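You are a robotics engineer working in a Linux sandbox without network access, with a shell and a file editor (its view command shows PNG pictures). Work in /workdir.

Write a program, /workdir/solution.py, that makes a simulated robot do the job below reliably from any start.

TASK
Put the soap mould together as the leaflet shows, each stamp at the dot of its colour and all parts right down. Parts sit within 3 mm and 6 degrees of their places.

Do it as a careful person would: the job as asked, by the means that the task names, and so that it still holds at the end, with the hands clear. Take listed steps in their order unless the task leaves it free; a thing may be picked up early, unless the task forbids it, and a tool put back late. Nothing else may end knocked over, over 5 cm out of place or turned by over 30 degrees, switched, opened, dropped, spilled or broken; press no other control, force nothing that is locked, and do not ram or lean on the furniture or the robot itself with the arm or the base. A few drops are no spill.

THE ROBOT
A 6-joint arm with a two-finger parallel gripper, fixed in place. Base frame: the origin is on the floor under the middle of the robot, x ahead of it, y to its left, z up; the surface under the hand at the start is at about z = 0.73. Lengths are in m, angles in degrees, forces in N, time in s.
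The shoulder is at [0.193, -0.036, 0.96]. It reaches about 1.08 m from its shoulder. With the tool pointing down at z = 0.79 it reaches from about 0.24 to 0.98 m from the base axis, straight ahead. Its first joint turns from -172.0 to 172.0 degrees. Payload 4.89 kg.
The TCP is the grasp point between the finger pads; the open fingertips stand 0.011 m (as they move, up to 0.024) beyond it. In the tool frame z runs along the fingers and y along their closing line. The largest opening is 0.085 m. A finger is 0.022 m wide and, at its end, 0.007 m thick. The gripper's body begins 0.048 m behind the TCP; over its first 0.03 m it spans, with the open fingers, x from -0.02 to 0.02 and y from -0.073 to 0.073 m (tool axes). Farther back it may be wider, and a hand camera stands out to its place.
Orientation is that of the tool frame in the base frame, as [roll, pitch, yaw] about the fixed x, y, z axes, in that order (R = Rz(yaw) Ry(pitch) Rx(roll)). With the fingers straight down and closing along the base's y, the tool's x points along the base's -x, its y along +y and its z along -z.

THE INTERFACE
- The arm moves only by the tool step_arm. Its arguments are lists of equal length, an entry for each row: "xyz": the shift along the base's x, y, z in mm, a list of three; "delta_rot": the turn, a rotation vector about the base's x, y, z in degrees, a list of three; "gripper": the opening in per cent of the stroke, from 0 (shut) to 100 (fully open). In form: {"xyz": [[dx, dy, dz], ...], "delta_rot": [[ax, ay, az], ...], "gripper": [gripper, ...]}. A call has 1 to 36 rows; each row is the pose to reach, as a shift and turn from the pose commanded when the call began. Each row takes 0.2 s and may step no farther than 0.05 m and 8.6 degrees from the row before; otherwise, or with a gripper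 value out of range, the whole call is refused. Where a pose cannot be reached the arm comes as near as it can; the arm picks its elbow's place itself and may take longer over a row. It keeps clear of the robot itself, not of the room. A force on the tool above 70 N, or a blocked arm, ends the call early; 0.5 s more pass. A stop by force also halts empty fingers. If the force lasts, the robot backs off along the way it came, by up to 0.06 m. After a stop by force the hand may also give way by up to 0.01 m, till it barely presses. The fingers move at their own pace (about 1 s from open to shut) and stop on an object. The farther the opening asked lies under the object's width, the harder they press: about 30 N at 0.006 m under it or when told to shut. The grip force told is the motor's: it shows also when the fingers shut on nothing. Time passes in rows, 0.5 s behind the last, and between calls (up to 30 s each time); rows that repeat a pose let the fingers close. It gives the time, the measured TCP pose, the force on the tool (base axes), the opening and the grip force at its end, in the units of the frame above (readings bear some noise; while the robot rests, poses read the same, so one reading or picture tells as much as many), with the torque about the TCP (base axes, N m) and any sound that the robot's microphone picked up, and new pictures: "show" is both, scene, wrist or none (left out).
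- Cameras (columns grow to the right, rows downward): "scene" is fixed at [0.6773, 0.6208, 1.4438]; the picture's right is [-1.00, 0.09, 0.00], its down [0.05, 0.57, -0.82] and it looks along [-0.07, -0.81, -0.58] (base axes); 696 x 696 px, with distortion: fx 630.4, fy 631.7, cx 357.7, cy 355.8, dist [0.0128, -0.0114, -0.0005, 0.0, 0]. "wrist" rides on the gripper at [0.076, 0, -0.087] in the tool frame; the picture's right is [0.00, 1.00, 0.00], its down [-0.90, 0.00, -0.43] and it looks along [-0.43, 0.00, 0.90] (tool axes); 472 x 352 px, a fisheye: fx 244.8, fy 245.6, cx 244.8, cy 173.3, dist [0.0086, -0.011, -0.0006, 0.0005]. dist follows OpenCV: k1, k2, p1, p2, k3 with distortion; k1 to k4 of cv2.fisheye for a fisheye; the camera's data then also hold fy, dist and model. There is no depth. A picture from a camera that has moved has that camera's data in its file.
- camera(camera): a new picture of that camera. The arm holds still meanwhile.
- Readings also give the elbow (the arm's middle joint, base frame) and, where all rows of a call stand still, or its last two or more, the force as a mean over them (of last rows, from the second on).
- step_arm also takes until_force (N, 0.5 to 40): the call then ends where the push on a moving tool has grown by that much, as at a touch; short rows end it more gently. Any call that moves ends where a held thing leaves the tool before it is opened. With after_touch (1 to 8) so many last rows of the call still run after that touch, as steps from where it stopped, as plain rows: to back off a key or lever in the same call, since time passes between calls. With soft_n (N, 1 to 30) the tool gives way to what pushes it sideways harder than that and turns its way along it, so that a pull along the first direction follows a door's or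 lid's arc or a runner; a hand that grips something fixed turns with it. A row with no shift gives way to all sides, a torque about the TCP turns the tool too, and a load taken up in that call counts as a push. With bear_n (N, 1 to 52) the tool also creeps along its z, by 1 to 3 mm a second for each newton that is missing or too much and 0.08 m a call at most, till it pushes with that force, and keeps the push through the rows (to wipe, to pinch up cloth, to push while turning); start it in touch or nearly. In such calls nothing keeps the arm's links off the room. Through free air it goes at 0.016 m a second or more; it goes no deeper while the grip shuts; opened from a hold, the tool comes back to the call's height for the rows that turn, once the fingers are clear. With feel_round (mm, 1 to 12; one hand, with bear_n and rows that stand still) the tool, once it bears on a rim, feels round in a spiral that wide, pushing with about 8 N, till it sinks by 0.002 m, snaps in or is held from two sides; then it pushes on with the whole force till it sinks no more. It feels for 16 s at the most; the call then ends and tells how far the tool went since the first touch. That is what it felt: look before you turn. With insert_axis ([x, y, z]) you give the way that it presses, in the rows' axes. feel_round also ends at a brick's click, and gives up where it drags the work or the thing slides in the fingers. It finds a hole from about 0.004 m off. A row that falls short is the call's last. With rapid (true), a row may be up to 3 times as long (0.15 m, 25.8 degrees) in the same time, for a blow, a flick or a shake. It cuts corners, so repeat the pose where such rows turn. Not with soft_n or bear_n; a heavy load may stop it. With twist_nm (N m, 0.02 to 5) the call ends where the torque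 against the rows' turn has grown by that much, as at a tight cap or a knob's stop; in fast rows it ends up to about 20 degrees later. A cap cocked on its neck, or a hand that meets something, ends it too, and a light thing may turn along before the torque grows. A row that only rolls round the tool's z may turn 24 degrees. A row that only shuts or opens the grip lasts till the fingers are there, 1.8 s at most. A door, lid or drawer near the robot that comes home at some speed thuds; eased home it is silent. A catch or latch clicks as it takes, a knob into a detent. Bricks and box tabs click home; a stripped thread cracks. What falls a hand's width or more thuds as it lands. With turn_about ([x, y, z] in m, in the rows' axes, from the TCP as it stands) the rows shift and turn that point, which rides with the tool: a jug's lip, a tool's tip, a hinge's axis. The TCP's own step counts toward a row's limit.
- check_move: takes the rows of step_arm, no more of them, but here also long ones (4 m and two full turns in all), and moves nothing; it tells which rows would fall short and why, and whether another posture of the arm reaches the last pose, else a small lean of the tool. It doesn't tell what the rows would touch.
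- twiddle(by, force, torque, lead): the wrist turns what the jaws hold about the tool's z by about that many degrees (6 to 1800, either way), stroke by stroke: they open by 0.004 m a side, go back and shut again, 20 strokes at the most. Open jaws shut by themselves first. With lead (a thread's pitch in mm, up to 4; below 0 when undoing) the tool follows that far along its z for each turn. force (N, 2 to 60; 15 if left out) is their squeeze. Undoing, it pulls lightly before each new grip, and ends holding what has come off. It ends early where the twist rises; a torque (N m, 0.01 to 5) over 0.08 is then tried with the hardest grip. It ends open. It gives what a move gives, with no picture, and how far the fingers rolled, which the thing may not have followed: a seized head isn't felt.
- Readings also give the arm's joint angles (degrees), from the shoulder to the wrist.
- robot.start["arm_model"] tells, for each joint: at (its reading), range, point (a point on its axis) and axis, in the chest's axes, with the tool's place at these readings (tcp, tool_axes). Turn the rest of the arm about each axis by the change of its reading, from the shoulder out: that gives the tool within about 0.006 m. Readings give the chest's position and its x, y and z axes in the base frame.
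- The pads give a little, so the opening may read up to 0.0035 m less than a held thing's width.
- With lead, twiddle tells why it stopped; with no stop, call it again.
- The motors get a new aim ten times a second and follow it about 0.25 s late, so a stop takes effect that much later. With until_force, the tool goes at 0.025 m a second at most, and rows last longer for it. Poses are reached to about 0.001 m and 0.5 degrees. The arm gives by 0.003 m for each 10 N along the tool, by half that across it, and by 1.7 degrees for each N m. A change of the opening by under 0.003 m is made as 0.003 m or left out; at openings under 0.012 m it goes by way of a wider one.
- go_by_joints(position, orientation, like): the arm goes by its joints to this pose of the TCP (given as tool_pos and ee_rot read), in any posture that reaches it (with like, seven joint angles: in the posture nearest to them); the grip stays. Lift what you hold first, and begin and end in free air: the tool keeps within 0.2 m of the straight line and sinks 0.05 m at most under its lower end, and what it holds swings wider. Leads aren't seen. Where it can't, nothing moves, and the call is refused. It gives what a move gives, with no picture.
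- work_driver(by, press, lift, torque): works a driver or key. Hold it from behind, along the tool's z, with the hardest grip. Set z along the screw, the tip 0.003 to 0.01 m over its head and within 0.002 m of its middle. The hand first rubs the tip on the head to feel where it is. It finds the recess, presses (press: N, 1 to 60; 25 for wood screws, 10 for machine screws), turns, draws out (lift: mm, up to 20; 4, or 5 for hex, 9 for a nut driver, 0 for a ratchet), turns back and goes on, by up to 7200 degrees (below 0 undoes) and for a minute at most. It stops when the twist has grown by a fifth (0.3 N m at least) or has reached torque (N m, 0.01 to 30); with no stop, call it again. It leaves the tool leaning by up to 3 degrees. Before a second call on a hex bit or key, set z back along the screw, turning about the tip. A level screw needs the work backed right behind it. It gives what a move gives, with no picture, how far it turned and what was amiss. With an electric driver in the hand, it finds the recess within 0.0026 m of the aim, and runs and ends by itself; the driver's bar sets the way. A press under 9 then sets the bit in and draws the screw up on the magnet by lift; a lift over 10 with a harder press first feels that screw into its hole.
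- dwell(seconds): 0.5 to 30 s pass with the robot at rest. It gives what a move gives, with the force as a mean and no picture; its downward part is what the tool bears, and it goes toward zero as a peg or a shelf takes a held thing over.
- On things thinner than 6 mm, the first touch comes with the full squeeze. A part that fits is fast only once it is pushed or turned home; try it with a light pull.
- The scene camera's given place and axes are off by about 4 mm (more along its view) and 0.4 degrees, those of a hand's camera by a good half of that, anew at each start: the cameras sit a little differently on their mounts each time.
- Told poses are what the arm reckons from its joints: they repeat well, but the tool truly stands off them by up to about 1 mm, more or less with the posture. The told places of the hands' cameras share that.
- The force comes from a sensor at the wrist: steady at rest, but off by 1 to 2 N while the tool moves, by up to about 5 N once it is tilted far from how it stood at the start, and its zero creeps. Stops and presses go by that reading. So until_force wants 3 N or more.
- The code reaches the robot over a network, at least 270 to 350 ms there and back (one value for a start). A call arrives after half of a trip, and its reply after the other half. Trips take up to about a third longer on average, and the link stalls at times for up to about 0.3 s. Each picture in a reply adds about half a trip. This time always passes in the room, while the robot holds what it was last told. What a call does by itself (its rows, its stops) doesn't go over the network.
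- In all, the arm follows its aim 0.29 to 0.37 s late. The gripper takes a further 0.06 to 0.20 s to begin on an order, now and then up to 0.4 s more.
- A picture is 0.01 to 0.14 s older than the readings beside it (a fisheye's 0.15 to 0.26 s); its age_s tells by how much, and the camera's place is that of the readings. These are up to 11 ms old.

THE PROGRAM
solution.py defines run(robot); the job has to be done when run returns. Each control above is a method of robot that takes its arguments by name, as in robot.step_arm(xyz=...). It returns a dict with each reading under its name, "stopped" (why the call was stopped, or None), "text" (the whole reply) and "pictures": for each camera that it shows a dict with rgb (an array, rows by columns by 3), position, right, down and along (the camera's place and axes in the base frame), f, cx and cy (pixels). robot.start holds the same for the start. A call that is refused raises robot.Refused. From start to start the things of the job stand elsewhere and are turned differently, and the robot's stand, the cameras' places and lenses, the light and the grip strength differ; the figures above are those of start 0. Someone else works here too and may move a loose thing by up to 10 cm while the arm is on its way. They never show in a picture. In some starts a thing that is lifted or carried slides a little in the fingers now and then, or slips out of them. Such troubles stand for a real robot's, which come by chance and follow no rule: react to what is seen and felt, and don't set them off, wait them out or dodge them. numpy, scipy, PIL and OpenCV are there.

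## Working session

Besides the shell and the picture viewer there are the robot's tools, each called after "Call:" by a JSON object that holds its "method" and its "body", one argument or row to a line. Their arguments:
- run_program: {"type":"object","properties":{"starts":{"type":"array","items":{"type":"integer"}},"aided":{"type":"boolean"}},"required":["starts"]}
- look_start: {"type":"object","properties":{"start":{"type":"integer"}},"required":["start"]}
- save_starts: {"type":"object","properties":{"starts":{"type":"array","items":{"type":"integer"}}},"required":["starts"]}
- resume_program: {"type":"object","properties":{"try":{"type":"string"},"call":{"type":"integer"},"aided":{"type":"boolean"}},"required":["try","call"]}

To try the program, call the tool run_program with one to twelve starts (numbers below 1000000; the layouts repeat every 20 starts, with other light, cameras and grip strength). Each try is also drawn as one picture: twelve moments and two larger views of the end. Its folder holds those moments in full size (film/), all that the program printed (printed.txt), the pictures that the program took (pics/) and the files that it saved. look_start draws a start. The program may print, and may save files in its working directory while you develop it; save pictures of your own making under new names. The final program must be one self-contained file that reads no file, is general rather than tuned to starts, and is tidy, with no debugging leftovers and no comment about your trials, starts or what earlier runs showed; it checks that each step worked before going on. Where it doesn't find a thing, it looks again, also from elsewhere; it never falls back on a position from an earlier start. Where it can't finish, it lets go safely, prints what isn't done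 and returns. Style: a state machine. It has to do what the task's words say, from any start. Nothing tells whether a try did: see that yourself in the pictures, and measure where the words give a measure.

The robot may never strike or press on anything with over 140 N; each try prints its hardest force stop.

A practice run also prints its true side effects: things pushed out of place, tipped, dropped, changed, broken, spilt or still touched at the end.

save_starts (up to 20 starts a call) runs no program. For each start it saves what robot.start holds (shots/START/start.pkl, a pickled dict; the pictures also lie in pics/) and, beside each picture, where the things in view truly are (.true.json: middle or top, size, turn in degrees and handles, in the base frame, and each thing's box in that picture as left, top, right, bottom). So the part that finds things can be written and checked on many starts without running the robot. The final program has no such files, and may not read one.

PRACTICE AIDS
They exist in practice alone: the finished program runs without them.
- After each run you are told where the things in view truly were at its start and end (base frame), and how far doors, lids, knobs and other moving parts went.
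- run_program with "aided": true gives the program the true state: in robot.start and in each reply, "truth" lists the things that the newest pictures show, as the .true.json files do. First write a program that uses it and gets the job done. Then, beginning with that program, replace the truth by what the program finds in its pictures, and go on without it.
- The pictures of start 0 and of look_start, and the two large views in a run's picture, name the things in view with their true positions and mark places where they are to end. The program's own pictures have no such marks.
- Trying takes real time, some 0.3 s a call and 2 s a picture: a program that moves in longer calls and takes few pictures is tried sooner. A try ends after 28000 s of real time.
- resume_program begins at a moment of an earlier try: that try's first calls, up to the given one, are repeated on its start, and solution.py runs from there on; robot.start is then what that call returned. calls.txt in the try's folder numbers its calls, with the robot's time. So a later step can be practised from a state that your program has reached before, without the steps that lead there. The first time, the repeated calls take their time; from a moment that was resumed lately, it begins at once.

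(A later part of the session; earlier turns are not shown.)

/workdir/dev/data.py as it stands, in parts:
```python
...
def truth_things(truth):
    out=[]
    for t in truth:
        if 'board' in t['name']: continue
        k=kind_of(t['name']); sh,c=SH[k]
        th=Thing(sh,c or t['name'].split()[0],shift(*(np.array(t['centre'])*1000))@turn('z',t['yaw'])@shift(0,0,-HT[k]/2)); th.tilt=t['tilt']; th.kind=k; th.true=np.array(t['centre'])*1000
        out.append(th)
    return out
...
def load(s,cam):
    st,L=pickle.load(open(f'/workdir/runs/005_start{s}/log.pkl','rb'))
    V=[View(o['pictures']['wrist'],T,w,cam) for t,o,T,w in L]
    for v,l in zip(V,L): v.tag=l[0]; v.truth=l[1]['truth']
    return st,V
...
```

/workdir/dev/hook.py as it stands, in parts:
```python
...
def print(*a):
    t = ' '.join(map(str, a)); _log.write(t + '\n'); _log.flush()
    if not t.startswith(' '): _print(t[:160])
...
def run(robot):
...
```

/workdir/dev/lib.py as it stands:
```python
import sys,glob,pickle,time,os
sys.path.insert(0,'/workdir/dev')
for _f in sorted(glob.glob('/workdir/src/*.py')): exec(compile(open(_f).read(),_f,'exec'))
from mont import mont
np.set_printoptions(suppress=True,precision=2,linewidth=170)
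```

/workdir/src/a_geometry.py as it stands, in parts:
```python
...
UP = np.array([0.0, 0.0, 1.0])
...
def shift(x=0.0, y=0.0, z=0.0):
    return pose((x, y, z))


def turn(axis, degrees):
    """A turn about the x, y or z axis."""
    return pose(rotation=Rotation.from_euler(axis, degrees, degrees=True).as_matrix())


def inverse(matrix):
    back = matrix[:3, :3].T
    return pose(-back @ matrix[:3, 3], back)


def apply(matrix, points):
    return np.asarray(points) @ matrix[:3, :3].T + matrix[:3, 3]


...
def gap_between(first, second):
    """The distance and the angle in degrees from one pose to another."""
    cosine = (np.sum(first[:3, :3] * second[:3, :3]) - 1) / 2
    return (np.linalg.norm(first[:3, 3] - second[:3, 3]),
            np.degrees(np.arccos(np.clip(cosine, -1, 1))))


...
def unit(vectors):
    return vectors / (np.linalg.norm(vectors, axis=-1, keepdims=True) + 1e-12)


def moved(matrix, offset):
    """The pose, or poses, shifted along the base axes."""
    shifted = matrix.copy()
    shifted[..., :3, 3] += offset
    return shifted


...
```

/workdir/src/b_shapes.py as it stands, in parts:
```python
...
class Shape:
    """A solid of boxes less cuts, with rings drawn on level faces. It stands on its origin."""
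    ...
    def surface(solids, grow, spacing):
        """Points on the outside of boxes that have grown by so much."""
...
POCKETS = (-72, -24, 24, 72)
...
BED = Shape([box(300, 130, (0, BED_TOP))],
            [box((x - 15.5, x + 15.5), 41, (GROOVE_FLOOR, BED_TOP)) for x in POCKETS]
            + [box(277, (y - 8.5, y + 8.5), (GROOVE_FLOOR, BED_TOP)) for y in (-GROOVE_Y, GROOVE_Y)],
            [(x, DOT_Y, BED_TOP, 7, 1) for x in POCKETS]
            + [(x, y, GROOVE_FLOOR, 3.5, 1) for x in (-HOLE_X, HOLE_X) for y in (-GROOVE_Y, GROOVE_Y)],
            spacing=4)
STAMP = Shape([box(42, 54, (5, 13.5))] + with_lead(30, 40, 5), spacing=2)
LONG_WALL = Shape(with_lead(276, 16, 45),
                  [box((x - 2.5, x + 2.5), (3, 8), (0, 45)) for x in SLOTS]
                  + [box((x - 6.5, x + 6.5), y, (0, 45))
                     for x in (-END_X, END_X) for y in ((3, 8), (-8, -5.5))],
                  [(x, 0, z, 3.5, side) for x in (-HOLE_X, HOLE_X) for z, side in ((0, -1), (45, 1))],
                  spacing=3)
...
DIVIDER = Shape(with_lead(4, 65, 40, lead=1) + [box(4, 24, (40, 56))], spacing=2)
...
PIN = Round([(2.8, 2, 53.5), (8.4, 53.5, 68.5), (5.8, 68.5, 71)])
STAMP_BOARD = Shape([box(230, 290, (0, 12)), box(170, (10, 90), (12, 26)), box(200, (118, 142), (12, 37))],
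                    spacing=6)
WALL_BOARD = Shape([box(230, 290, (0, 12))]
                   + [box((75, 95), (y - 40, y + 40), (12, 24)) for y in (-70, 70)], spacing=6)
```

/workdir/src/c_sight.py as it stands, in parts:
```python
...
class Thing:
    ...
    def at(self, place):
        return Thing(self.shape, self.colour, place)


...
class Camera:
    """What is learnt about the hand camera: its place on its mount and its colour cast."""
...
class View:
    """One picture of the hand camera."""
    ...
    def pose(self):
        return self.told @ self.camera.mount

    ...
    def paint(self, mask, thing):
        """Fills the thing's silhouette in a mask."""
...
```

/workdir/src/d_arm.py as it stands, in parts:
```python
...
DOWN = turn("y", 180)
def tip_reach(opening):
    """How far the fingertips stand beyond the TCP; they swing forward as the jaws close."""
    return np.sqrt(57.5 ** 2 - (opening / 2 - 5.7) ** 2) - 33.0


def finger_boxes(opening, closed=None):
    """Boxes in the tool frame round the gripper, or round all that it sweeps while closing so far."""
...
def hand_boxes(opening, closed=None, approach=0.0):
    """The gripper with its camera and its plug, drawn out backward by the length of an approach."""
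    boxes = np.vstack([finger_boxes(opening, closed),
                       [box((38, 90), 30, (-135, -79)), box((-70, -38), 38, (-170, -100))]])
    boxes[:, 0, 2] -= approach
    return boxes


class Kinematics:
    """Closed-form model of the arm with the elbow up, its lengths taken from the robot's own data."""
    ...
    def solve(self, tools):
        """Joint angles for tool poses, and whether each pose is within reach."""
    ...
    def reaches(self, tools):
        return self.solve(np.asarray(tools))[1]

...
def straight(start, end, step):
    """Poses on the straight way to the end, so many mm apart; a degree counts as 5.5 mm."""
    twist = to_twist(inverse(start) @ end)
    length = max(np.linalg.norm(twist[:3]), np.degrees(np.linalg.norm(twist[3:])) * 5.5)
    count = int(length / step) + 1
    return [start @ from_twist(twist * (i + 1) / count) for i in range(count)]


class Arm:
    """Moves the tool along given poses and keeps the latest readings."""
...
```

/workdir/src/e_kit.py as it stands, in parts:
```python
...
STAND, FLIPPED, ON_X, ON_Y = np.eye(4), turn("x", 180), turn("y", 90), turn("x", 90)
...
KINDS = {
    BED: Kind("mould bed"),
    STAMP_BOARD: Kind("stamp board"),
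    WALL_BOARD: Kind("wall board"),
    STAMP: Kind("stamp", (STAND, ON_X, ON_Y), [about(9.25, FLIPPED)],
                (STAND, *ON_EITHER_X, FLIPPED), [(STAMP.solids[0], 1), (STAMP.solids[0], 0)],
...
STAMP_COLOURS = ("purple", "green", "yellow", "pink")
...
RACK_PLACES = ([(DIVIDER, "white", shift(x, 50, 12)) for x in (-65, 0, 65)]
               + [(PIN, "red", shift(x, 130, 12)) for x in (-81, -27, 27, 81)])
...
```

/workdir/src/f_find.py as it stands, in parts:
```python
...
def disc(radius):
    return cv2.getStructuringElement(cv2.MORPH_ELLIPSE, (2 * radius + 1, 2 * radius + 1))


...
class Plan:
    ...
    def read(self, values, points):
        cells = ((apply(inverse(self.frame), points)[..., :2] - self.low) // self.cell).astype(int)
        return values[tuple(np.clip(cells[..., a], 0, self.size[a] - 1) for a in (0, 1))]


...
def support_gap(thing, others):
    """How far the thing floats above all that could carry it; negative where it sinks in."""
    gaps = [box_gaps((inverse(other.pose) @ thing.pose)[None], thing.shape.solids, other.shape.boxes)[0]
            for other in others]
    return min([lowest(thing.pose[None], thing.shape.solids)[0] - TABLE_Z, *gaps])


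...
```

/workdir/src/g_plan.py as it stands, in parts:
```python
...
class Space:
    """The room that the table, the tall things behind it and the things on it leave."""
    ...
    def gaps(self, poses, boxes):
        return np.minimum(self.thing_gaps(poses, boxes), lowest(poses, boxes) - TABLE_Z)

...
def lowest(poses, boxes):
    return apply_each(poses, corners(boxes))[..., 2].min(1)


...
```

```bash
cd /workdir && cat > dev/fake.py <<'E'
"""Kinematic stand-in for the robot (dev only): python3 dev/fake.py LAYOUT [drop=N] [move=N] [stop=state]"""
import sys,os,pickle,time
opt=dict(a.split('=') for a in sys.argv[2:]); L=int(sys.argv[1])
os.makedirs(f'/workdir/fake/{L}',exist_ok=True); os.chdir(f'/workdir/fake/{L}')
import glob
for f in sorted(glob.glob('/workdir/src/*.py'))+['/workdir/dev/hook.py']: exec(compile(open(f).read(),f,'exec'))
STOP=opt.get('stop','')
RGB=dict(bed=(140,100,75),wood=(170,125,80),board=(165,175,148),yellow=(235,200,70),green=(70,130,85),purple=(150,110,190),pink=(245,160,178),white=(215,208,192),red=(170,55,48))
BYNAME={k.name:s for s,k in KINDS.items()}
class Fake:
    class Refused(Exception): pass
    def __init__(s):
        s.start=pickle.load(open(f'/workdir/shots/{L}/start.pkl','rb')); s.a=Arm(s); s.tool=s.a.tool.copy(); s.op=85.; s.clock=0; s.held=None; s.lifts=0; s.rng=np.random.default_rng(int(opt.get('seed',1)))
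        p=s.p=s.start['pictures']['wrist']; v=View(p,s.tool,85,Camera()); s.eye=inverse(s.tool)@v.pose
        u=(np.indices((472,352)).T-v.middle)/v.focus; d=np.linalg.norm(u,axis=-1); th=d.copy()
        for _ in range(5): th=d/np.polyval(v.bend,th**2)
        s.rays=np.dstack([unit(u)*np.sin(th)[...,None],np.cos(th)]); s.v=v
        s.things=[Thing(BYNAME[n],c,P) for n,c,P,_ in pickle.load(open('/workdir/dev/layouts.pkl','rb'))[L]]; s.frame=s.things[0].pose.copy()
    def camera(s,camera):
        C=s.tool@s.eye; R=s.rays@C[:3,:3].T; o=C[:3,3]; t=(730-o[2])/np.minimum(R[...,2],-1e-3); q=apply(inverse(s.frame),o+R*t[...,None])
        im=np.where(((abs(q[...,0])<600)&(q[...,1]>-250)&(q[...,1]<260))[...,None],(125.,128,128),(215,205,188)); depth=t
        for th in s.things+[Thing(Shape(finger_boxes(s.op)[:4]),'k',s.tool)]:
            m=np.zeros(t.shape,'u1'); s.v.told=C; s.v.paint(m,th); rr,cc=np.nonzero(cv2.dilate(m,disc(4)))
            if not len(rr): continue
            e=apply(inverse(th.pose),o); d=R[rr,cc]@th.pose[:3,:3]; d[abs(d)<1e-9]=1e-9
            for k,b in enumerate(th.shape.solids if th.shape is PIN else th.shape.boxes):
                lo,hi=(b[0]-e)/d,(b[1]-e)/d; n=np.minimum(lo,hi); a=n.max(1); z=np.maximum(lo,hi).min(1); ax=n.argmax(1); N=np.eye(3)[ax]
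                if th.shape is PIN:
                    A=(d[:,:2]**2).sum(1); B=d[:,:2]@e[:2]; D=B*B-A*(e[:2]@e[:2]-b[1,0]**2); sq=np.sqrt(abs(D)); t0=(-B-sq)/A
                    a=np.maximum(t0,n[:,2]); z=np.where(D>0,np.minimum((sq-B)/A,np.maximum(lo,hi)[:,2]),-1); N=np.where((t0>n[:,2])[:,None],(.7,.7,0),(0,0,1))
                ok=(a<z)&(a>0)&(a<depth[rr,cc]); P=e+d[ok]*a[ok,None]; col=np.tile(np.float32((200,205,215) if th.shape is PIN and k==0 else RGB.get(th.colour,(25,25,25))),(ok.sum(),1))
                if th.shape is BED:
                    for x,c in zip(POCKETS,STAMP_COLOURS): col[np.hypot(P[:,0]-x,P[:,1]+55)<7]=RGB[c]
                    col[np.hypot(abs(P[:,0])-124,abs(P[:,1])-36)<3.5]*=.3; col[P[:,2]<17.1]*=.8
                if th.shape is LONG_WALL: col[np.hypot(abs(P[:,0])-124,P[:,1])<3.5]*=.3; col[(abs(P[:,2]-2.7)<.4)]*=.6
                Nw=abs(N[ok]@th.pose[:3,:3].T); im[rr[ok],cc[ok]]=col*(Nw@(.5,.62,1)/Nw.sum(1))[:,None]; depth[rr[ok],cc[ok]]=a[ok]
        im=cv2.GaussianBlur(im,(0,0),.8)+s.rng.normal(0,1,im.shape); s.clock+=.35
        return dict(pictures=dict(wrist=dict(s.p,rgb=im.clip(0,255).astype('u1'),position=o/1000,right=C[:3,0],down=C[:3,1],along=C[:3,2])))
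    def rest(s,th,rot):
        oth=[t for t in s.things if t is not th]
        for k in range(300):
            c=th.centre+s.rng.normal(0,10+k/3,3); P=shift(*c)@turn('z',s.rng.uniform(0,360))@rot@shift(*-th.shape.centre); P=moved(P,UP*(860-lowest(P[None],th.shape.solids)[0]))
            while (g:=support_gap(th.at(P),oth))>.05: P=moved(P,-UP*g)
            z=lowest(P[None],th.shape.solids)[0]; q=apply(inverse(s.frame),c)
            if z<730.5 and abs(q[0])<560 and abs(q[1])<200: break
        th.pose=P
    def step_arm(s,xyz,delta_rot,gripper,until_force=None,**k):
        T0=s.tool.copy(); stopped=None; assert 1<=len(xyz)<=36
        for d,r,g in zip(xyz,delta_rot,gripper):
            T=pose(T0[:3,3]+d,Rotation.from_rotvec(r,degrees=True).as_matrix()@T0[:3,:3]); ds,an=gap_between(T,s.tool)
            assert ds<=50 and an<=8.6,(ds,an)
            if not s.a.model.reaches(T): print('FAKE unreachable',T[:3,3])
            s.clock+=max(.2,ds/25 if until_force else 0)
            oth=[t for t in s.things if not(s.held and t is s.held[0])]
            for t in straight(s.tool,T,.5 if until_force else 10):
                if s.held and s.held[0].shape is not PIN:
                    gp=[support_gap(s.held[0].at(x@s.held[1]),oth) for x in (t,s.tool)]
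                    if gp[0]<min(gp[1]-.01,-1.2): stopped='force'; break
                if not s.held and Space(None,None,oth).gaps(t[None],hand_boxes(s.op))[0]<-1 and t[2,3]<s.tool[2,3]: stopped='force'; print('FAKE hand touch'); break
                s.tool=t
                if s.held: s.held[0].pose=t@s.held[1]
            w=g*.85
            if s.held and w>s.op: s.held=None
            if not s.held and w<s.op:
                for th in oth:
                    P=apply(inverse(s.tool)@th.pose,np.vstack([th.shape.surface(th.shape.solids,0,2)])); P=P[(abs(P[:,0])<11)&(P[:,2]<tip_reach(w+8))&(P[:,2]>-20)&(abs(P[:,1])<s.op/2)]
                    if len(P) and np.ptp(P[:,1])>w: s.op=16.8 if th.shape is PIN else np.ptp(P[:,1]); s.held=(th,inverse(s.tool)@th.pose); s.lifts+=1; s.t0=s.clock
            if not s.held: s.op=w
            if s.held and str(s.lifts) in opt.get('drop','').split(',') and s.clock>s.t0+5:
                th=s.held[0]; s.held=None; s.op=w; stopped='dropped'; R=[ON_Y] if th.shape is PIN else [ON_X] if th.shape is DIVIDER else [STAND,FLIPPED,ON_Y if th.shape is LONG_WALL else ON_X][:2 if th.shape is STAMP else 3]
                s.rest(th,R[s.rng.integers(len(R))]); print('FAKE drop',th.centre,th.pose[2,:3])
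            if stopped: break
        s.clock+=.8
        return dict(stopped=stopped,clock=s.clock,tool_pos=s.tool[:3,3]/1000,ee_rot=Rotation.from_matrix(s.tool[:3,:3]).as_euler('xyz',degrees=True),ft_force=[0,0,0],moment=[0,0,0],opening=s.op/1000,gripper_force=0)
run(Fake())
E
python3 - <<'E'
exec(open('/workdir/dev/data.py').read())
st=pickle.load(open('shots/0/start.pkl','rb')); m=Kinematics(st)
for r in (430,480,520):
  for l in (15,25):
    T=turn('z',-45)@shift(r,0,1080)@turn('y',-l)@DOWN; j,ok=m.solve(T); print(r,l,np.degrees(j),ok)
# provisional layouts from truth (level things only)
out={}
for s in range(20):
    tr=pickle.load(open(f'shots/{s}/start.pkl','rb')).get('truth')
    if tr is None:
        import json; tr=json.load(open(glob.glob(f'shots/{s}/pics/*scene*true.json')[0])); tr=tr if isinstance(tr,list) else tr[list(tr)[0]]
    T=[t for t in truth_things(tr) if t.shape not in(PIN,DIVIDER)]; d=[t for t in truth_things(tr) if t.shape is DIVIDER]
    if len(d)<3: continue
    B=shift(*np.mean([t.pose[:3,3] for t in d],0))@turn('z',-135)@shift(0,-50,-12)
    T+=[Thing(STAMP_BOARD,'board',B)]+[Thing(a,b,B@c) for a,b,c in RACK_PLACES]+[Thing(WALL_BOARD,'board',B@shift(-600,0,0))]
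    out[s]=[(KINDS[t.shape].name,t.colour,t.pose,0) for t in T]
pickle.dump(out,open('dev/layouts.pkl','wb')); print(list(out))
E
```

```text
430 15 [-76.56 -26.15 123.48 110.19  82.22 -30.68] False
430 25 [-81.12 -32.17 130.33 118.8   75.57 -33.48] False
480 15 [-72.24 -17.74 118.65 114.31  83.2  -26.44] True
480 25 [-75.55 -22.72 125.98 125.15  77.6  -28.14] False
520 15 [-69.56 -11.48 114.21 116.43  83.82 -23.82] True
520 25 [-72.21 -15.87 121.83 128.48  78.86 -24.99] TrueTraceback (most recent call last):
  File "<stdin>", line 12, in <module>
  File "<string>", line 7, in truth_things
TypeError: 'float' object is not iterable
```

```bash
cd /workdir && ls && ls dev src runs shots | head -100 && wc -l src/*.py dev/*.py
```

```text
dev
pics
runs
shots
solution.py
src
start0
dev:
a.png
b.png
base.py
build.py
colours.pkl
colours.py
data.py
fake.py
geo.py
hook.py
lib.py
m0.png
m1.png
m2.png
m3.png
m4.png
meas.py
mont.py
mounts.pkl
shape0.py
t1.py
t2.py
t_find.py
t_plan.py
truths.txt

runs:
002_start2
003_start2
004_start0
005_start12
005_start13
005_start15
005_start17
005_start18
005_start3
005_start6
005_start9
006_start0
007_start0

shots:
0
1
10
11
12
13
14
15
16
17
18
19
2
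3
4
5
6
7
8
9

src:
a_geometry.py
b_shapes.py
c_sight.py
d_arm.py
e_kit.py
f_find.py
g_plan.py
h_job.py
    99 src/a_geometry.py
   166 src/b_shapes.py
   238 src/c_sight.py
   172 src/d_arm.py
    93 src/e_kit.py
   235 src/f_find.py
   313 src/g_plan.py
   404 src/h_job.py
    33 dev/base.py
     7 dev/build.py
    41 dev/colours.py
    50 dev/data.py
    75 dev/fake.py
    27 dev/geo.py
    42 dev/hook.py
     5 dev/lib.py
    84 dev/meas.py
    10 dev/mont.py
    53 dev/shape0.py
    24 dev/t1.py
    27 dev/t2.py
    24 dev/t_find.py
     4 dev/t_plan.py
  2226 total
```

```bash
cd /workdir && cat src/a_geometry.py src/b_shapes.py src/c_sight.py
```

```text
"""Puts the soap mould together as its leaflet shows.

The hand camera is calibrated on the mould bed. Every thing is found by its colour and then
placed exactly by fitting the edges of its shape. A state machine takes the parts in the
leaflet's order, turns over or fetches those that cannot be taken as they lie, lines each one up
with its seat by sight, lowers it under a force guard and checks it before going on.

Lengths are in mm. A pose is a 4 x 4 matrix.
"""
import functools
import itertools
from dataclasses import dataclass

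import cv2
import numpy as np
from scipy import ndimage
from scipy.spatial import cKDTree
from scipy.spatial.transform import Rotation

UP = np.array([0.0, 0.0, 1.0])


# ---------------------------------------------------------------- poses

def pose(position=(0, 0, 0), rotation=np.eye(3)):
    matrix = np.eye(4)
    matrix[:3, :3] = rotation
    matrix[:3, 3] = position
    return matrix


def shift(x=0.0, y=0.0, z=0.0):
    return pose((x, y, z))


def turn(axis, degrees):
    """A turn about the x, y or z axis."""
    return pose(rotation=Rotation.from_euler(axis, degrees, degrees=True).as_matrix())


def inverse(matrix):
    back = matrix[:3, :3].T
    return pose(-back @ matrix[:3, 3], back)


def apply(matrix, points):
    return np.asarray(points) @ matrix[:3, :3].T + matrix[:3, 3]


def from_twist(twist):
    """The pose of a shift and a rotation vector."""
    return pose(twist[:3], cv2.Rodrigues(np.array(twist[3:], float))[0])


def to_twist(matrix):
    return np.r_[matrix[:3, 3], Rotation.from_matrix(matrix[:3, :3]).as_rotvec()]


def gap_between(first, second):
    """The distance and the angle in degrees from one pose to another."""
    cosine = (np.sum(first[:3, :3] * second[:3, :3]) - 1) / 2
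    return (np.linalg.norm(first[:3, 3] - second[:3, 3]),
            np.degrees(np.arccos(np.clip(cosine, -1, 1))))


def heading(matrix):
    return np.degrees(np.arctan2(matrix[1, 0], matrix[0, 0]))


def unit(vectors):
    return vectors / (np.linalg.norm(vectors, axis=-1, keepdims=True) + 1e-12)


def moved(matrix, offset):
    """The pose, or poses, shifted along the base axes."""
    shifted = matrix.copy()
    shifted[..., :3, 3] += offset
    return shifted


def box(x, y, z):
    """Low and high corner of a box; a single number stands for a width about zero."""
    return np.array([(-s / 2, s / 2) if np.isscalar(s) else sorted(s) for s in (x, y, z)], float).T


def corners(bounds):
    """The corners of a box or of several."""
    ends = np.array(list(itertools.product((0, 1), repeat=3)))
    return bounds[..., ends, [0, 1, 2]].reshape(-1, 3)


def transposed(matrices):
    return matrices.swapaxes(-1, -2)


def apply_each(poses, points):
    return points @ transposed(poses[:, :3, :3]) + poses[:, None, :3, 3]




# ---------------------------------------------------------------- shapes

def grid(bounds, spacing):
    """Evenly spread points in a box, half a step in from its sides."""
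    counts = np.maximum(np.round((bounds[1] - bounds[0]) / spacing), 1).astype(int)
    shares = np.stack(np.meshgrid(*[(np.arange(n) + 0.5) / n for n in counts], indexing="ij"), -1)
    return bounds[0] + shares.reshape(-1, 3) * (bounds[1] - bounds[0])


def screened(points, eye, boxes):
    """Which points have one of the boxes between them and the eye."""
    ray = eye - points
    ray[abs(ray) < 1e-9] = 1e-9
    low, high = ((boxes[None, :, end] - points[:, None]) / ray[:, None] for end in (0, 1))
    enter, leave = np.minimum(low, high).max(2), np.maximum(low, high).min(2)
    return ((leave > np.maximum(enter, 0)) & (enter < 1)).any(1)


def circle(x, y, z, radius, spacing):
    """Points on a level circle, and their outward directions."""
    angles = np.linspace(0, 2 * np.pi, max(12, int(2 * np.pi * radius / spacing)), endpoint=False)
    radial = np.c_[np.cos(angles), np.sin(angles), 0 * angles]
    return (x, y, z) + radius * radial, radial


class Shape:
    """A solid of boxes less cuts, with rings drawn on level faces. It stands on its origin."""

    def __init__(self, solids, cuts=(), rings=(), spacing=2.5):
        self.solids = np.array(solids)
        self.bounds = np.array([self.solids[:, 0].min(0), self.solids[:, 1].max(0)])
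        self.centre, self.size = self.bounds.mean(0), self.bounds[1] - self.bounds[0]
        every = np.array(list(solids) + list(cuts))
        ticks = [np.unique(np.clip(every[:, :, a], *self.bounds[:, a])) for a in range(3)]
        middles = np.stack(np.meshgrid(*[(t[1:] + t[:-1]) / 2 for t in ticks], indexing="ij"), -1)
        inside = np.array([np.all((middles > b[0]) & (middles < b[1]), -1) for b in every])
        cells = inside[:len(solids)].any(0) & ~inside[len(solids):].any(0)
        self.boxes = self._merge(cells, ticks)
        lines = list(self._lines(cells, ticks, spacing))
        for x, y, z, radius, side in rings:
            points, radial = circle(x, y, z, radius, spacing)
            lines.append((points, np.cross(UP, radial), side * UP, side * UP))
        self.lines = self._table(lines)
        self.skin, self.halo = (self.surface(self.solids, grow, 2 * spacing) for grow in (0.05, 5))

    @staticmethod
    def _merge(cells, ticks):
        left, boxes = cells.copy(), []
        while left.any():
            low = np.argwhere(left)[0]
            high = low + 1
            for axis in range(3):
                while high[axis] < left.shape[axis]:
                    high[axis] += 1
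                    if not cells[tuple(map(slice, low, high))].all():
                        high[axis] -= 1
                        break
            left[tuple(map(slice, low, high))] = False
            boxes.append([[t[i] for t, i in zip(ticks, end)] for end in (low, high)])
        return np.array(boxes)

    @staticmethod
    def _lines(cells, ticks, spacing):
        """The convex edges: their points, direction and the normals of both faces."""
        axes = np.eye(3)
        for axis, a, b in ((0, 1, 2), (1, 2, 0), (2, 0, 1)):
            padded = np.pad(cells, 1).transpose(axis, a, b)
            for i, j in np.ndindex(len(ticks[a]), len(ticks[b])):
                around = padded[:, i:i + 2, j:j + 2]
                convex = around.sum((1, 2)) == 1
                for start, end in np.flatnonzero(np.diff(convex.astype(int))).reshape(-1, 2):
                    ends = np.zeros((2, 3))
                    ends[:, axis] = ticks[axis][[start, end]] + (1, -1)
                    ends[:, a], ends[:, b] = ticks[a][i], ticks[b][j]
                    signs = 1 - 2 * np.argwhere(around[start + 1])[0]
                    if ends[1, axis] > ends[0, axis]:
                        yield grid(ends, spacing), axes[axis], signs[0] * axes[a], signs[1] * axes[b]

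    @staticmethod
    def _table(lines):
        """Point, direction, first normal, second normal and line number of every edge sample."""
        return [np.concatenate(column) for column in zip(*(
            [*np.broadcast_arrays(*line), np.full(len(line[0]), number)]
            for number, line in enumerate(lines)))]

    @staticmethod
    def surface(solids, grow, spacing):
        """Points on the outside of boxes that have grown by so much."""
        grown, patches = solids + [[-grow], [grow]], []
        for solid, axis, end in itertools.product(grown, range(3), (0, 1)):
            face = solid.copy()
            face[:, axis] = solid[end, axis]
            if np.sort(face[1] - face[0])[1] > 3:
                patches.append(grid(face, spacing))
        points = np.vstack(patches)[:, None]
        return points[~np.all((points > grown[:, 0] + 0.01) & (points < grown[:, 1] - 0.01), 2).any(1), 0]

    def lines_from(self, eye):
        return self.lines

    def edges(self, eye):
        """The edge samples that the eye sees: point, direction, outward, on the outline, line number."""
        points, along, first, second, numbers = self.lines_from(eye)
        facing = sum((np.sum(normal * (eye - points), 1) > 0) * 1 for normal in (first, second))
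        outward = first + second
        seen = np.flatnonzero(facing > 0)
        seen = seen[~screened(points[seen] + 0.03 * outward[seen], eye, self.boxes)]
        return points[seen], along[seen], outward[seen], facing[seen] == 1, numbers[seen]


class Round(Shape):
    """Cylinders (radius, bottom, top) about the z axis; the first is bare metal, the rest is coloured."""

    def __init__(self, cylinders, spacing=1.5):
        super().__init__([box(2 * r, 2 * r, (low, high)) for r, low, high in cylinders], spacing=spacing)
        self.cylinders, self.spacing = cylinders, spacing
        self.boxes = self.boxes * (0.7, 0.7, 1)
        self.skin, self.halo = (self.surface(self.solids[1:] * (0.71, 0.71, 1), grow, 2 * spacing)
                                for grow in (0.05, 7))

    def lines_from(self, eye):
        toward = unit(eye * (1, 1, 0))
        side = np.cross(UP, toward)
        lines = []
        for radius, low, high in self.cylinders:
            for sign in (1, -1):
                points = grid(box(0, 0, (low, high)), self.spacing) + sign * radius * side
                lines.append((points, UP, sign * side + toward, sign * side - toward))
            for height, normal in ((low, -UP), (high, UP)):
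                points, radial = circle(0, 0, height, radius, self.spacing)
                lines.append((points, np.cross(UP, radial), radial, normal))
        return self._table(lines)


def with_lead(x, y, top, lead=1.5):
    """A block whose bottom edges are chamfered."""
    return [box(x, y, (2, top)), box(x - 2 * lead, y - 2 * lead, (0, 2))]


POCKETS = (-72, -24, 24, 72)
SLOTS = (0, -48, 48)
BED_TOP, GROOVE_FLOOR, GROOVE_Y, HOLE_X, END_X, DOT_Y = 22, 17, 36, 124, 100, -55

BED = Shape([box(300, 130, (0, BED_TOP))],
            [box((x - 15.5, x + 15.5), 41, (GROOVE_FLOOR, BED_TOP)) for x in POCKETS]
            + [box(277, (y - 8.5, y + 8.5), (GROOVE_FLOOR, BED_TOP)) for y in (-GROOVE_Y, GROOVE_Y)],
            [(x, DOT_Y, BED_TOP, 7, 1) for x in POCKETS]
            + [(x, y, GROOVE_FLOOR, 3.5, 1) for x in (-HOLE_X, HOLE_X) for y in (-GROOVE_Y, GROOVE_Y)],
            spacing=4)
STAMP = Shape([box(42, 54, (5, 13.5))] + with_lead(30, 40, 5), spacing=2)
LONG_WALL = Shape(with_lead(276, 16, 45),
                  [box((x - 2.5, x + 2.5), (3, 8), (0, 45)) for x in SLOTS]
                  + [box((x - 6.5, x + 6.5), y, (0, 45))
                     for x in (-END_X, END_X) for y in ((3, 8), (-8, -5.5))],
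                  [(x, 0, z, 3.5, side) for x in (-HOLE_X, HOLE_X) for z, side in ((0, -1), (45, 1))],
                  spacing=3)
SHORT_WALL = Shape(with_lead(12, 65, 40), spacing=2)
DIVIDER = Shape(with_lead(4, 65, 40, lead=1) + [box(4, 24, (40, 56))], spacing=2)
YOKE = Shape([box(12, 94, (22, 32)), box(12, (42, 47), (0, 22)), box(12, (-47, -42), (0, 22))], spacing=2)
PIN = Round([(2.8, 2, 53.5), (8.4, 53.5, 68.5), (5.8, 68.5, 71)])
STAMP_BOARD = Shape([box(230, 290, (0, 12)), box(170, (10, 90), (12, 26)), box(200, (118, 142), (12, 37))],
                    spacing=6)
WALL_BOARD = Shape([box(230, 290, (0, 12))]
                   + [box((75, 95), (y - 40, y + 40), (12, 24)) for y in (-70, 70)], spacing=6)


# ---------------------------------------------------------------- seeing

@dataclass(eq=False)
class Thing:
    shape: Shape
    colour: str
    pose: np.ndarray

    @property
    def centre(self):
        return apply(self.pose, self.shape.centre)

    def at(self, place):
        return Thing(self.shape, self.colour, place)


# Tints against the grey table top, as log(red / green) and log(green / blue): each colour runs
# from its pale look under glare to its deep look in shade, with a spread to either side.
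TINTS = {
    "table": ((-0.015, 0.0), (0.0, -0.005), 0.018),
    "white": ((0.025, 0.055), (0.03, 0.12), 0.02),
    "board": ((-0.04, 0.115), (-0.11, 0.27), 0.022),
    "bed": ((0.2, 0.14), (0.42, 0.41), 0.024),
    "wood": ((0.18, 0.23), (0.35, 0.58), 0.024),
    "yellow": ((0.06, 0.45), (0.42, 2.2), 0.1),
    "green": ((-0.3, 0.25), (-0.8, 0.65), 0.06),
    "purple": ((0.13, -0.22), (0.38, -0.62), 0.05),
    "pink": ((0.13, -0.08), (0.52, -0.09), 0.03),
    "red": ((0.55, 0.04), (1.3, 0.22), 0.07),
}


def tint(rgb, grey):
    return -np.diff(np.log((rgb + 4.0) / (grey + 4.0)))


class Camera:
    """What is learnt about the hand camera: its place on its mount and its colour cast."""

    def __init__(self):
        self.mount = np.eye(4)
        self.balance(np.full(3, 128.0), doubt=0.05)

    def balance(self, grey, doubt=0.0):
        """Tabulates the chance of each colour for every pixel value, given the table's grey."""
        rgb = grid(box(*[(0, 256)] * 3), 4).astype(np.float32)
        tints, noise = tint(rgb, grey), np.hypot(1.3 / (rgb.min(1) + 4), doubt)
        odds = {}
        for colour, (pale, deep, spread) in TINTS.items():
            run = np.subtract(deep, pale)
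            nearest = pale + np.clip((tints - pale) @ run / (run @ run), 0, 1)[:, None] * run
            width = np.hypot(spread, noise)
            odds[colour] = np.exp(-0.5 * np.sum((tints - nearest) ** 2, 1) / width ** 2) * 0.03 / width
        glaring = rgb[:, 1] > min(1.55 * grey[1], 235)
        odds["white"] += odds["table"] * glaring
        odds["table"] *= ~glaring
        total = sum(odds.values()) + np.where(rgb.max(1) < 0.25 * grey[1], 1, 0.003)
        self.grey = grey
        self.tables = {colour: np.float16(odd / total).reshape(64, 64, 64) for colour, odd in odds.items()}

    def chance(self, colour, rgb):
        return self.tables[colour][tuple(np.moveaxis(rgb.astype(np.uint8) >> 2, -1, 0))].astype(np.float32)


def blend(picture, pixels, method=cv2.INTER_LINEAR):
    """The picture's values at a two-dimensional array of pixels."""
    return cv2.remap(picture, pixels.astype(np.float32), None, method, borderMode=cv2.BORDER_REPLICATE)


class View:
    """One picture of the hand camera."""

    def __init__(self, picture, tool, opening, camera):
        axes = Rotation.from_matrix(np.array([picture[k] for k in ("right", "down", "along")]).T)
        self.told = pose(np.array(picture["position"]) * 1000, axes.as_matrix())
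        self.camera, self.rgb = camera, picture["rgb"]
        self.focus = np.array([picture["f"], picture["fy"]])
        self.middle = np.array([picture["cx"], picture["cy"]])
        self.bend = np.r_[picture["dist"][3::-1], 1]
        usable = np.zeros(self.rgb.shape[:2], np.uint8)
        cv2.circle(usable, (self.rgb.shape[1] // 2, self.rgb.shape[0] // 2), int(1.06 * picture["f"]), 1, -1)
        for part in finger_boxes(opening):
            pixels = self.pixels(apply(inverse(self.pose) @ tool, corners(part)))
            cv2.fillConvexPoly(usable, cv2.convexHull(pixels.round().astype(np.int32)), 0)
        self.usable = cv2.erode(usable, np.ones((7, 7)), borderValue=0) > 0

    @property
    def pose(self):
        return self.told @ self.camera.mount

    def pixels(self, local):
        radius = np.hypot(local[..., 0], local[..., 1]) + 1e-9
        angle = np.arctan2(radius, local[..., 2])
        scale = angle * np.polyval(self.bend, angle ** 2) / radius
        return local[..., :2] * scale[..., None] * self.focus + self.middle

    def locate(self, points):
        """The pixel rows and columns of points, and whether the picture covers them."""
        return self.locate_local(apply(inverse(self.pose), points))

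    def locate_local(self, local):
        pixels = self.pixels(local).round().astype(int)
        rows, columns = (np.clip(pixels[..., 1 - a], 0, self.usable.shape[a] - 1) for a in (0, 1))
        return rows, columns, self.usable[rows, columns] & (local[..., 2] > 0)

    def shows(self, points, things):
        """Which points are in the picture and not behind one of the things."""
        seen = self.locate(points)[2]
        for thing in things:
            back = inverse(thing.pose)
            local, eye = apply(back, points), apply(back, self.pose[:3, 3])
            near = np.flatnonzero(seen & screened(local, eye, thing.shape.bounds[None]))
            seen[near] = ~screened(local[near], eye, thing.shape.boxes)
        return seen

    def paint(self, mask, thing):
        """Fills the thing's silhouette in a mask."""
        to_camera = inverse(self.pose) @ thing.pose
        for solid in thing.shape.solids:
            cuts = np.linspace(*solid[:, 0], int((solid[1, 0] - solid[0, 0]) / 40) + 2)
            for span in zip(cuts, cuts[1:]):
                local = apply(to_camera, corners(np.c_[span, solid[:, 1:]]))
                if local[:, 2].min() > 0:
                    cv2.fillConvexPoly(mask, cv2.convexHull(np.int32(self.pixels(local).round())), 1)

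    def colour_share(self, thing, others):
        """How much of the thing's visible surface has its colour, and how many samples tell so."""
        points = apply(thing.pose, thing.shape.skin)
        rows, columns, _ = self.locate(points[self.shows(points, [thing, *others])])
        chances = self.camera.chance(thing.colour, self.rgb[rows, columns])
        return np.sum(chances > 0.2) / max(len(rows), 1), len(rows)

    def match(self, thing, reach, others):
        """Looks for the thing's edges within reach pixels of where they should be.

        Far searches go by the colour's border, near ones by contrast. Gives the edge points,
        how their pixels move with them, how far off the picture has them, and their weights.
        """
        to_camera = inverse(self.pose) @ thing.pose
        edges = thing.shape.edges(inverse(to_camera)[:3, 3])
        keep = self.shows(apply(thing.pose, edges[0] + 0.3 * edges[2]), others) & (edges[3] | (reach < 4))
        points, along, outward, outline, numbers = (column[keep] for column in edges)
        if not len(points):
            return np.zeros((0, 3)), np.zeros((0, 3)), np.zeros(0), np.zeros(0)
        local = apply(to_camera, points)
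        pixels = self.pixels(local)
        slopes = np.stack([self.pixels(local + axis / 100) - pixels for axis in to_camera[:3, :3].T], -1) * 100
        tangent = unit(np.einsum("nij,nj->ni", slopes, along))
        normal = tangent[:, ::-1] * (1, -1)
        normal *= np.where(np.einsum("ni,nij,nj->n", normal, slopes, outward) < 0, -1, 1)[:, None]

        steps = np.arange(-reach - 2.5, reach + 2.6, 0.5)
        across = pixels[:, None] + steps[:, None] * normal[:, None]
        profile = np.mean([blend(self.rgb, across + k * tangent[:, None], cv2.INTER_CUBIC)
                           for k in (-1, 0, 1)], 0)
        mine = self.camera.chance(thing.colour, profile)
        free = blend(self.usable.view(np.uint8), across, cv2.INTER_NEAREST)
        if reach >= 4:
            strength = np.maximum(-ndimage.gaussian_filter1d(mine, 2.5, 1, order=1, mode="nearest"), 0) * 7
            fitting = free
        else:
            contrast = np.linalg.norm(ndimage.gaussian_filter1d(profile, 1.2, 1, order=1, mode="nearest"), axis=2)
            strength = (contrast - 1.5) / 6
            inner, outer = np.roll(mine, 3, 1), np.roll(mine, -3, 1)
            fitting = free * (0.25 + np.where(outline[:, None], inner * (1 - 0.7 * outer), 1))
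        before, here, after = strength[:, 4:-6], strength[:, 5:-5], strength[:, 6:-4]
        peaks = (here >= before) & (here > after) & (here > 0)
        merit = peaks * np.sqrt(abs(here)) * (fitting * np.exp(-0.5 * (steps / reach) ** 2))[:, 5:-5]
        best = np.arange(len(merit)), merit.argmax(1)
        curve = np.minimum(before[best] - 2 * here[best] + after[best], -1e-6)
        offsets = steps[5:-5][best[1]] + np.clip((before[best] - after[best]) / curve / 4, -0.5, 0.5)
        weights = np.clip(here[best], 0, 1) * (merit[best] > 0)

        keep = ~crowded(pixels, normal, outline, numbers)
        pull = np.einsum("ni,nij->nj", normal, slopes) @ thing.pose[:3, :3].T
        return apply(thing.pose, points)[keep], pull[keep], offsets[keep], weights[keep]


def crowded(pixels, normals, outline, numbers):
    """Which edge samples lie too near another edge to be told from it; of two outlines the outer counts."""
    pairs = cKDTree(pixels).query_pairs(3.8, output_type="ndarray")
    one, other = np.vstack([pairs, pairs[:, ::-1]]).T
    covered = (outline[other] & (np.sum(normals[one] * normals[other], 1) > 0.7)
               & (np.sum(normals[one] * (pixels[other] - pixels[one]), 1) > 0.05))
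    lost = (numbers[one] != numbers[other]) & (covered | ~outline[one])
    return np.isin(np.arange(len(pixels)), one[lost])


FREE = (20, 20, 20, 15, 15, 15)
LEVEL = (20, 20, 0.001, 0.001, 0.001, 15)
FAR_TO_NEAR = (12, 8, 6, 4, 3, 2, 1.5)
NEAR = (5, 3, 2, 1.5)


def leverage(frame, points, pull):
    """How the pixels of edge points move with a shift and turn about the frame's axes."""
    pull = pull @ frame[:3, :3]
    return np.c_[pull, np.cross(apply(inverse(frame), points), pull)]


def align(group, views, others=(), reaches=FAR_TO_NEAR, slack=FREE, frame=None, calibrate=False):
    """Moves a group of things as one till their edges meet those in the views.

    The slack tells how far (mm, degrees) they may be off along and about the frame's axes.
    With calibrate, the camera's place on its mount is corrected as well.
    """
    frame = pose(group[0].centre, group[0].pose[:3, :3]) if frame is None else frame
    stiffness = np.r_[slack[:3], np.radians(slack[3:]), [3] * 3, [0.01] * 3][:12 if calibrate else 6] ** -2.0
    gone = np.zeros(len(stiffness))
    for reach in reaches:
        rows = []
        for view, thing in itertools.product(views, group):
            points, pull, offsets, weights = view.match(
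                thing, reach, [t for t in (*group, *others) if t is not thing])
            mount = [-leverage(view.pose, points, pull)] if calibrate else []
            rows.append(np.column_stack([leverage(frame, points, pull), *mount, offsets, weights]))
        rows = np.vstack(rows)
        slopes, offsets, step = rows[:, :-2], rows[:, -2], np.zeros(len(gone))
        for tolerance in (1.0, 0.5, 0.3, 0.25, 0.25):
            weights = rows[:, -1] / (1 + ((offsets - slopes @ step) / (tolerance * reach)) ** 2)
            weights *= min(1, 3 / reach) ** 2
            step = np.linalg.solve((slopes.T * weights) @ slopes + np.diag(stiffness),
                                   (slopes.T * weights) @ offsets - stiffness * gone)
        gone += step
        motion = frame @ from_twist(step[:6]) @ inverse(frame)
        frame = motion @ frame
        for thing in group:
            thing.pose = motion @ thing.pose
        if calibrate:
            views[0].camera.mount = views[0].camera.mount @ from_twist(step[6:])


def edge_share(thing, views, others):
    """The share of the thing's edges that the views bear out, and how many samples tell so."""
    offsets, weights = np.hstack([view.match(thing, 1.5, others)[2:] for view in views])
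    return np.sum(np.minimum(3 * weights, 1) * np.exp(-(offsets / 0.9) ** 2)) / max(len(offsets), 1), len(offsets)
```

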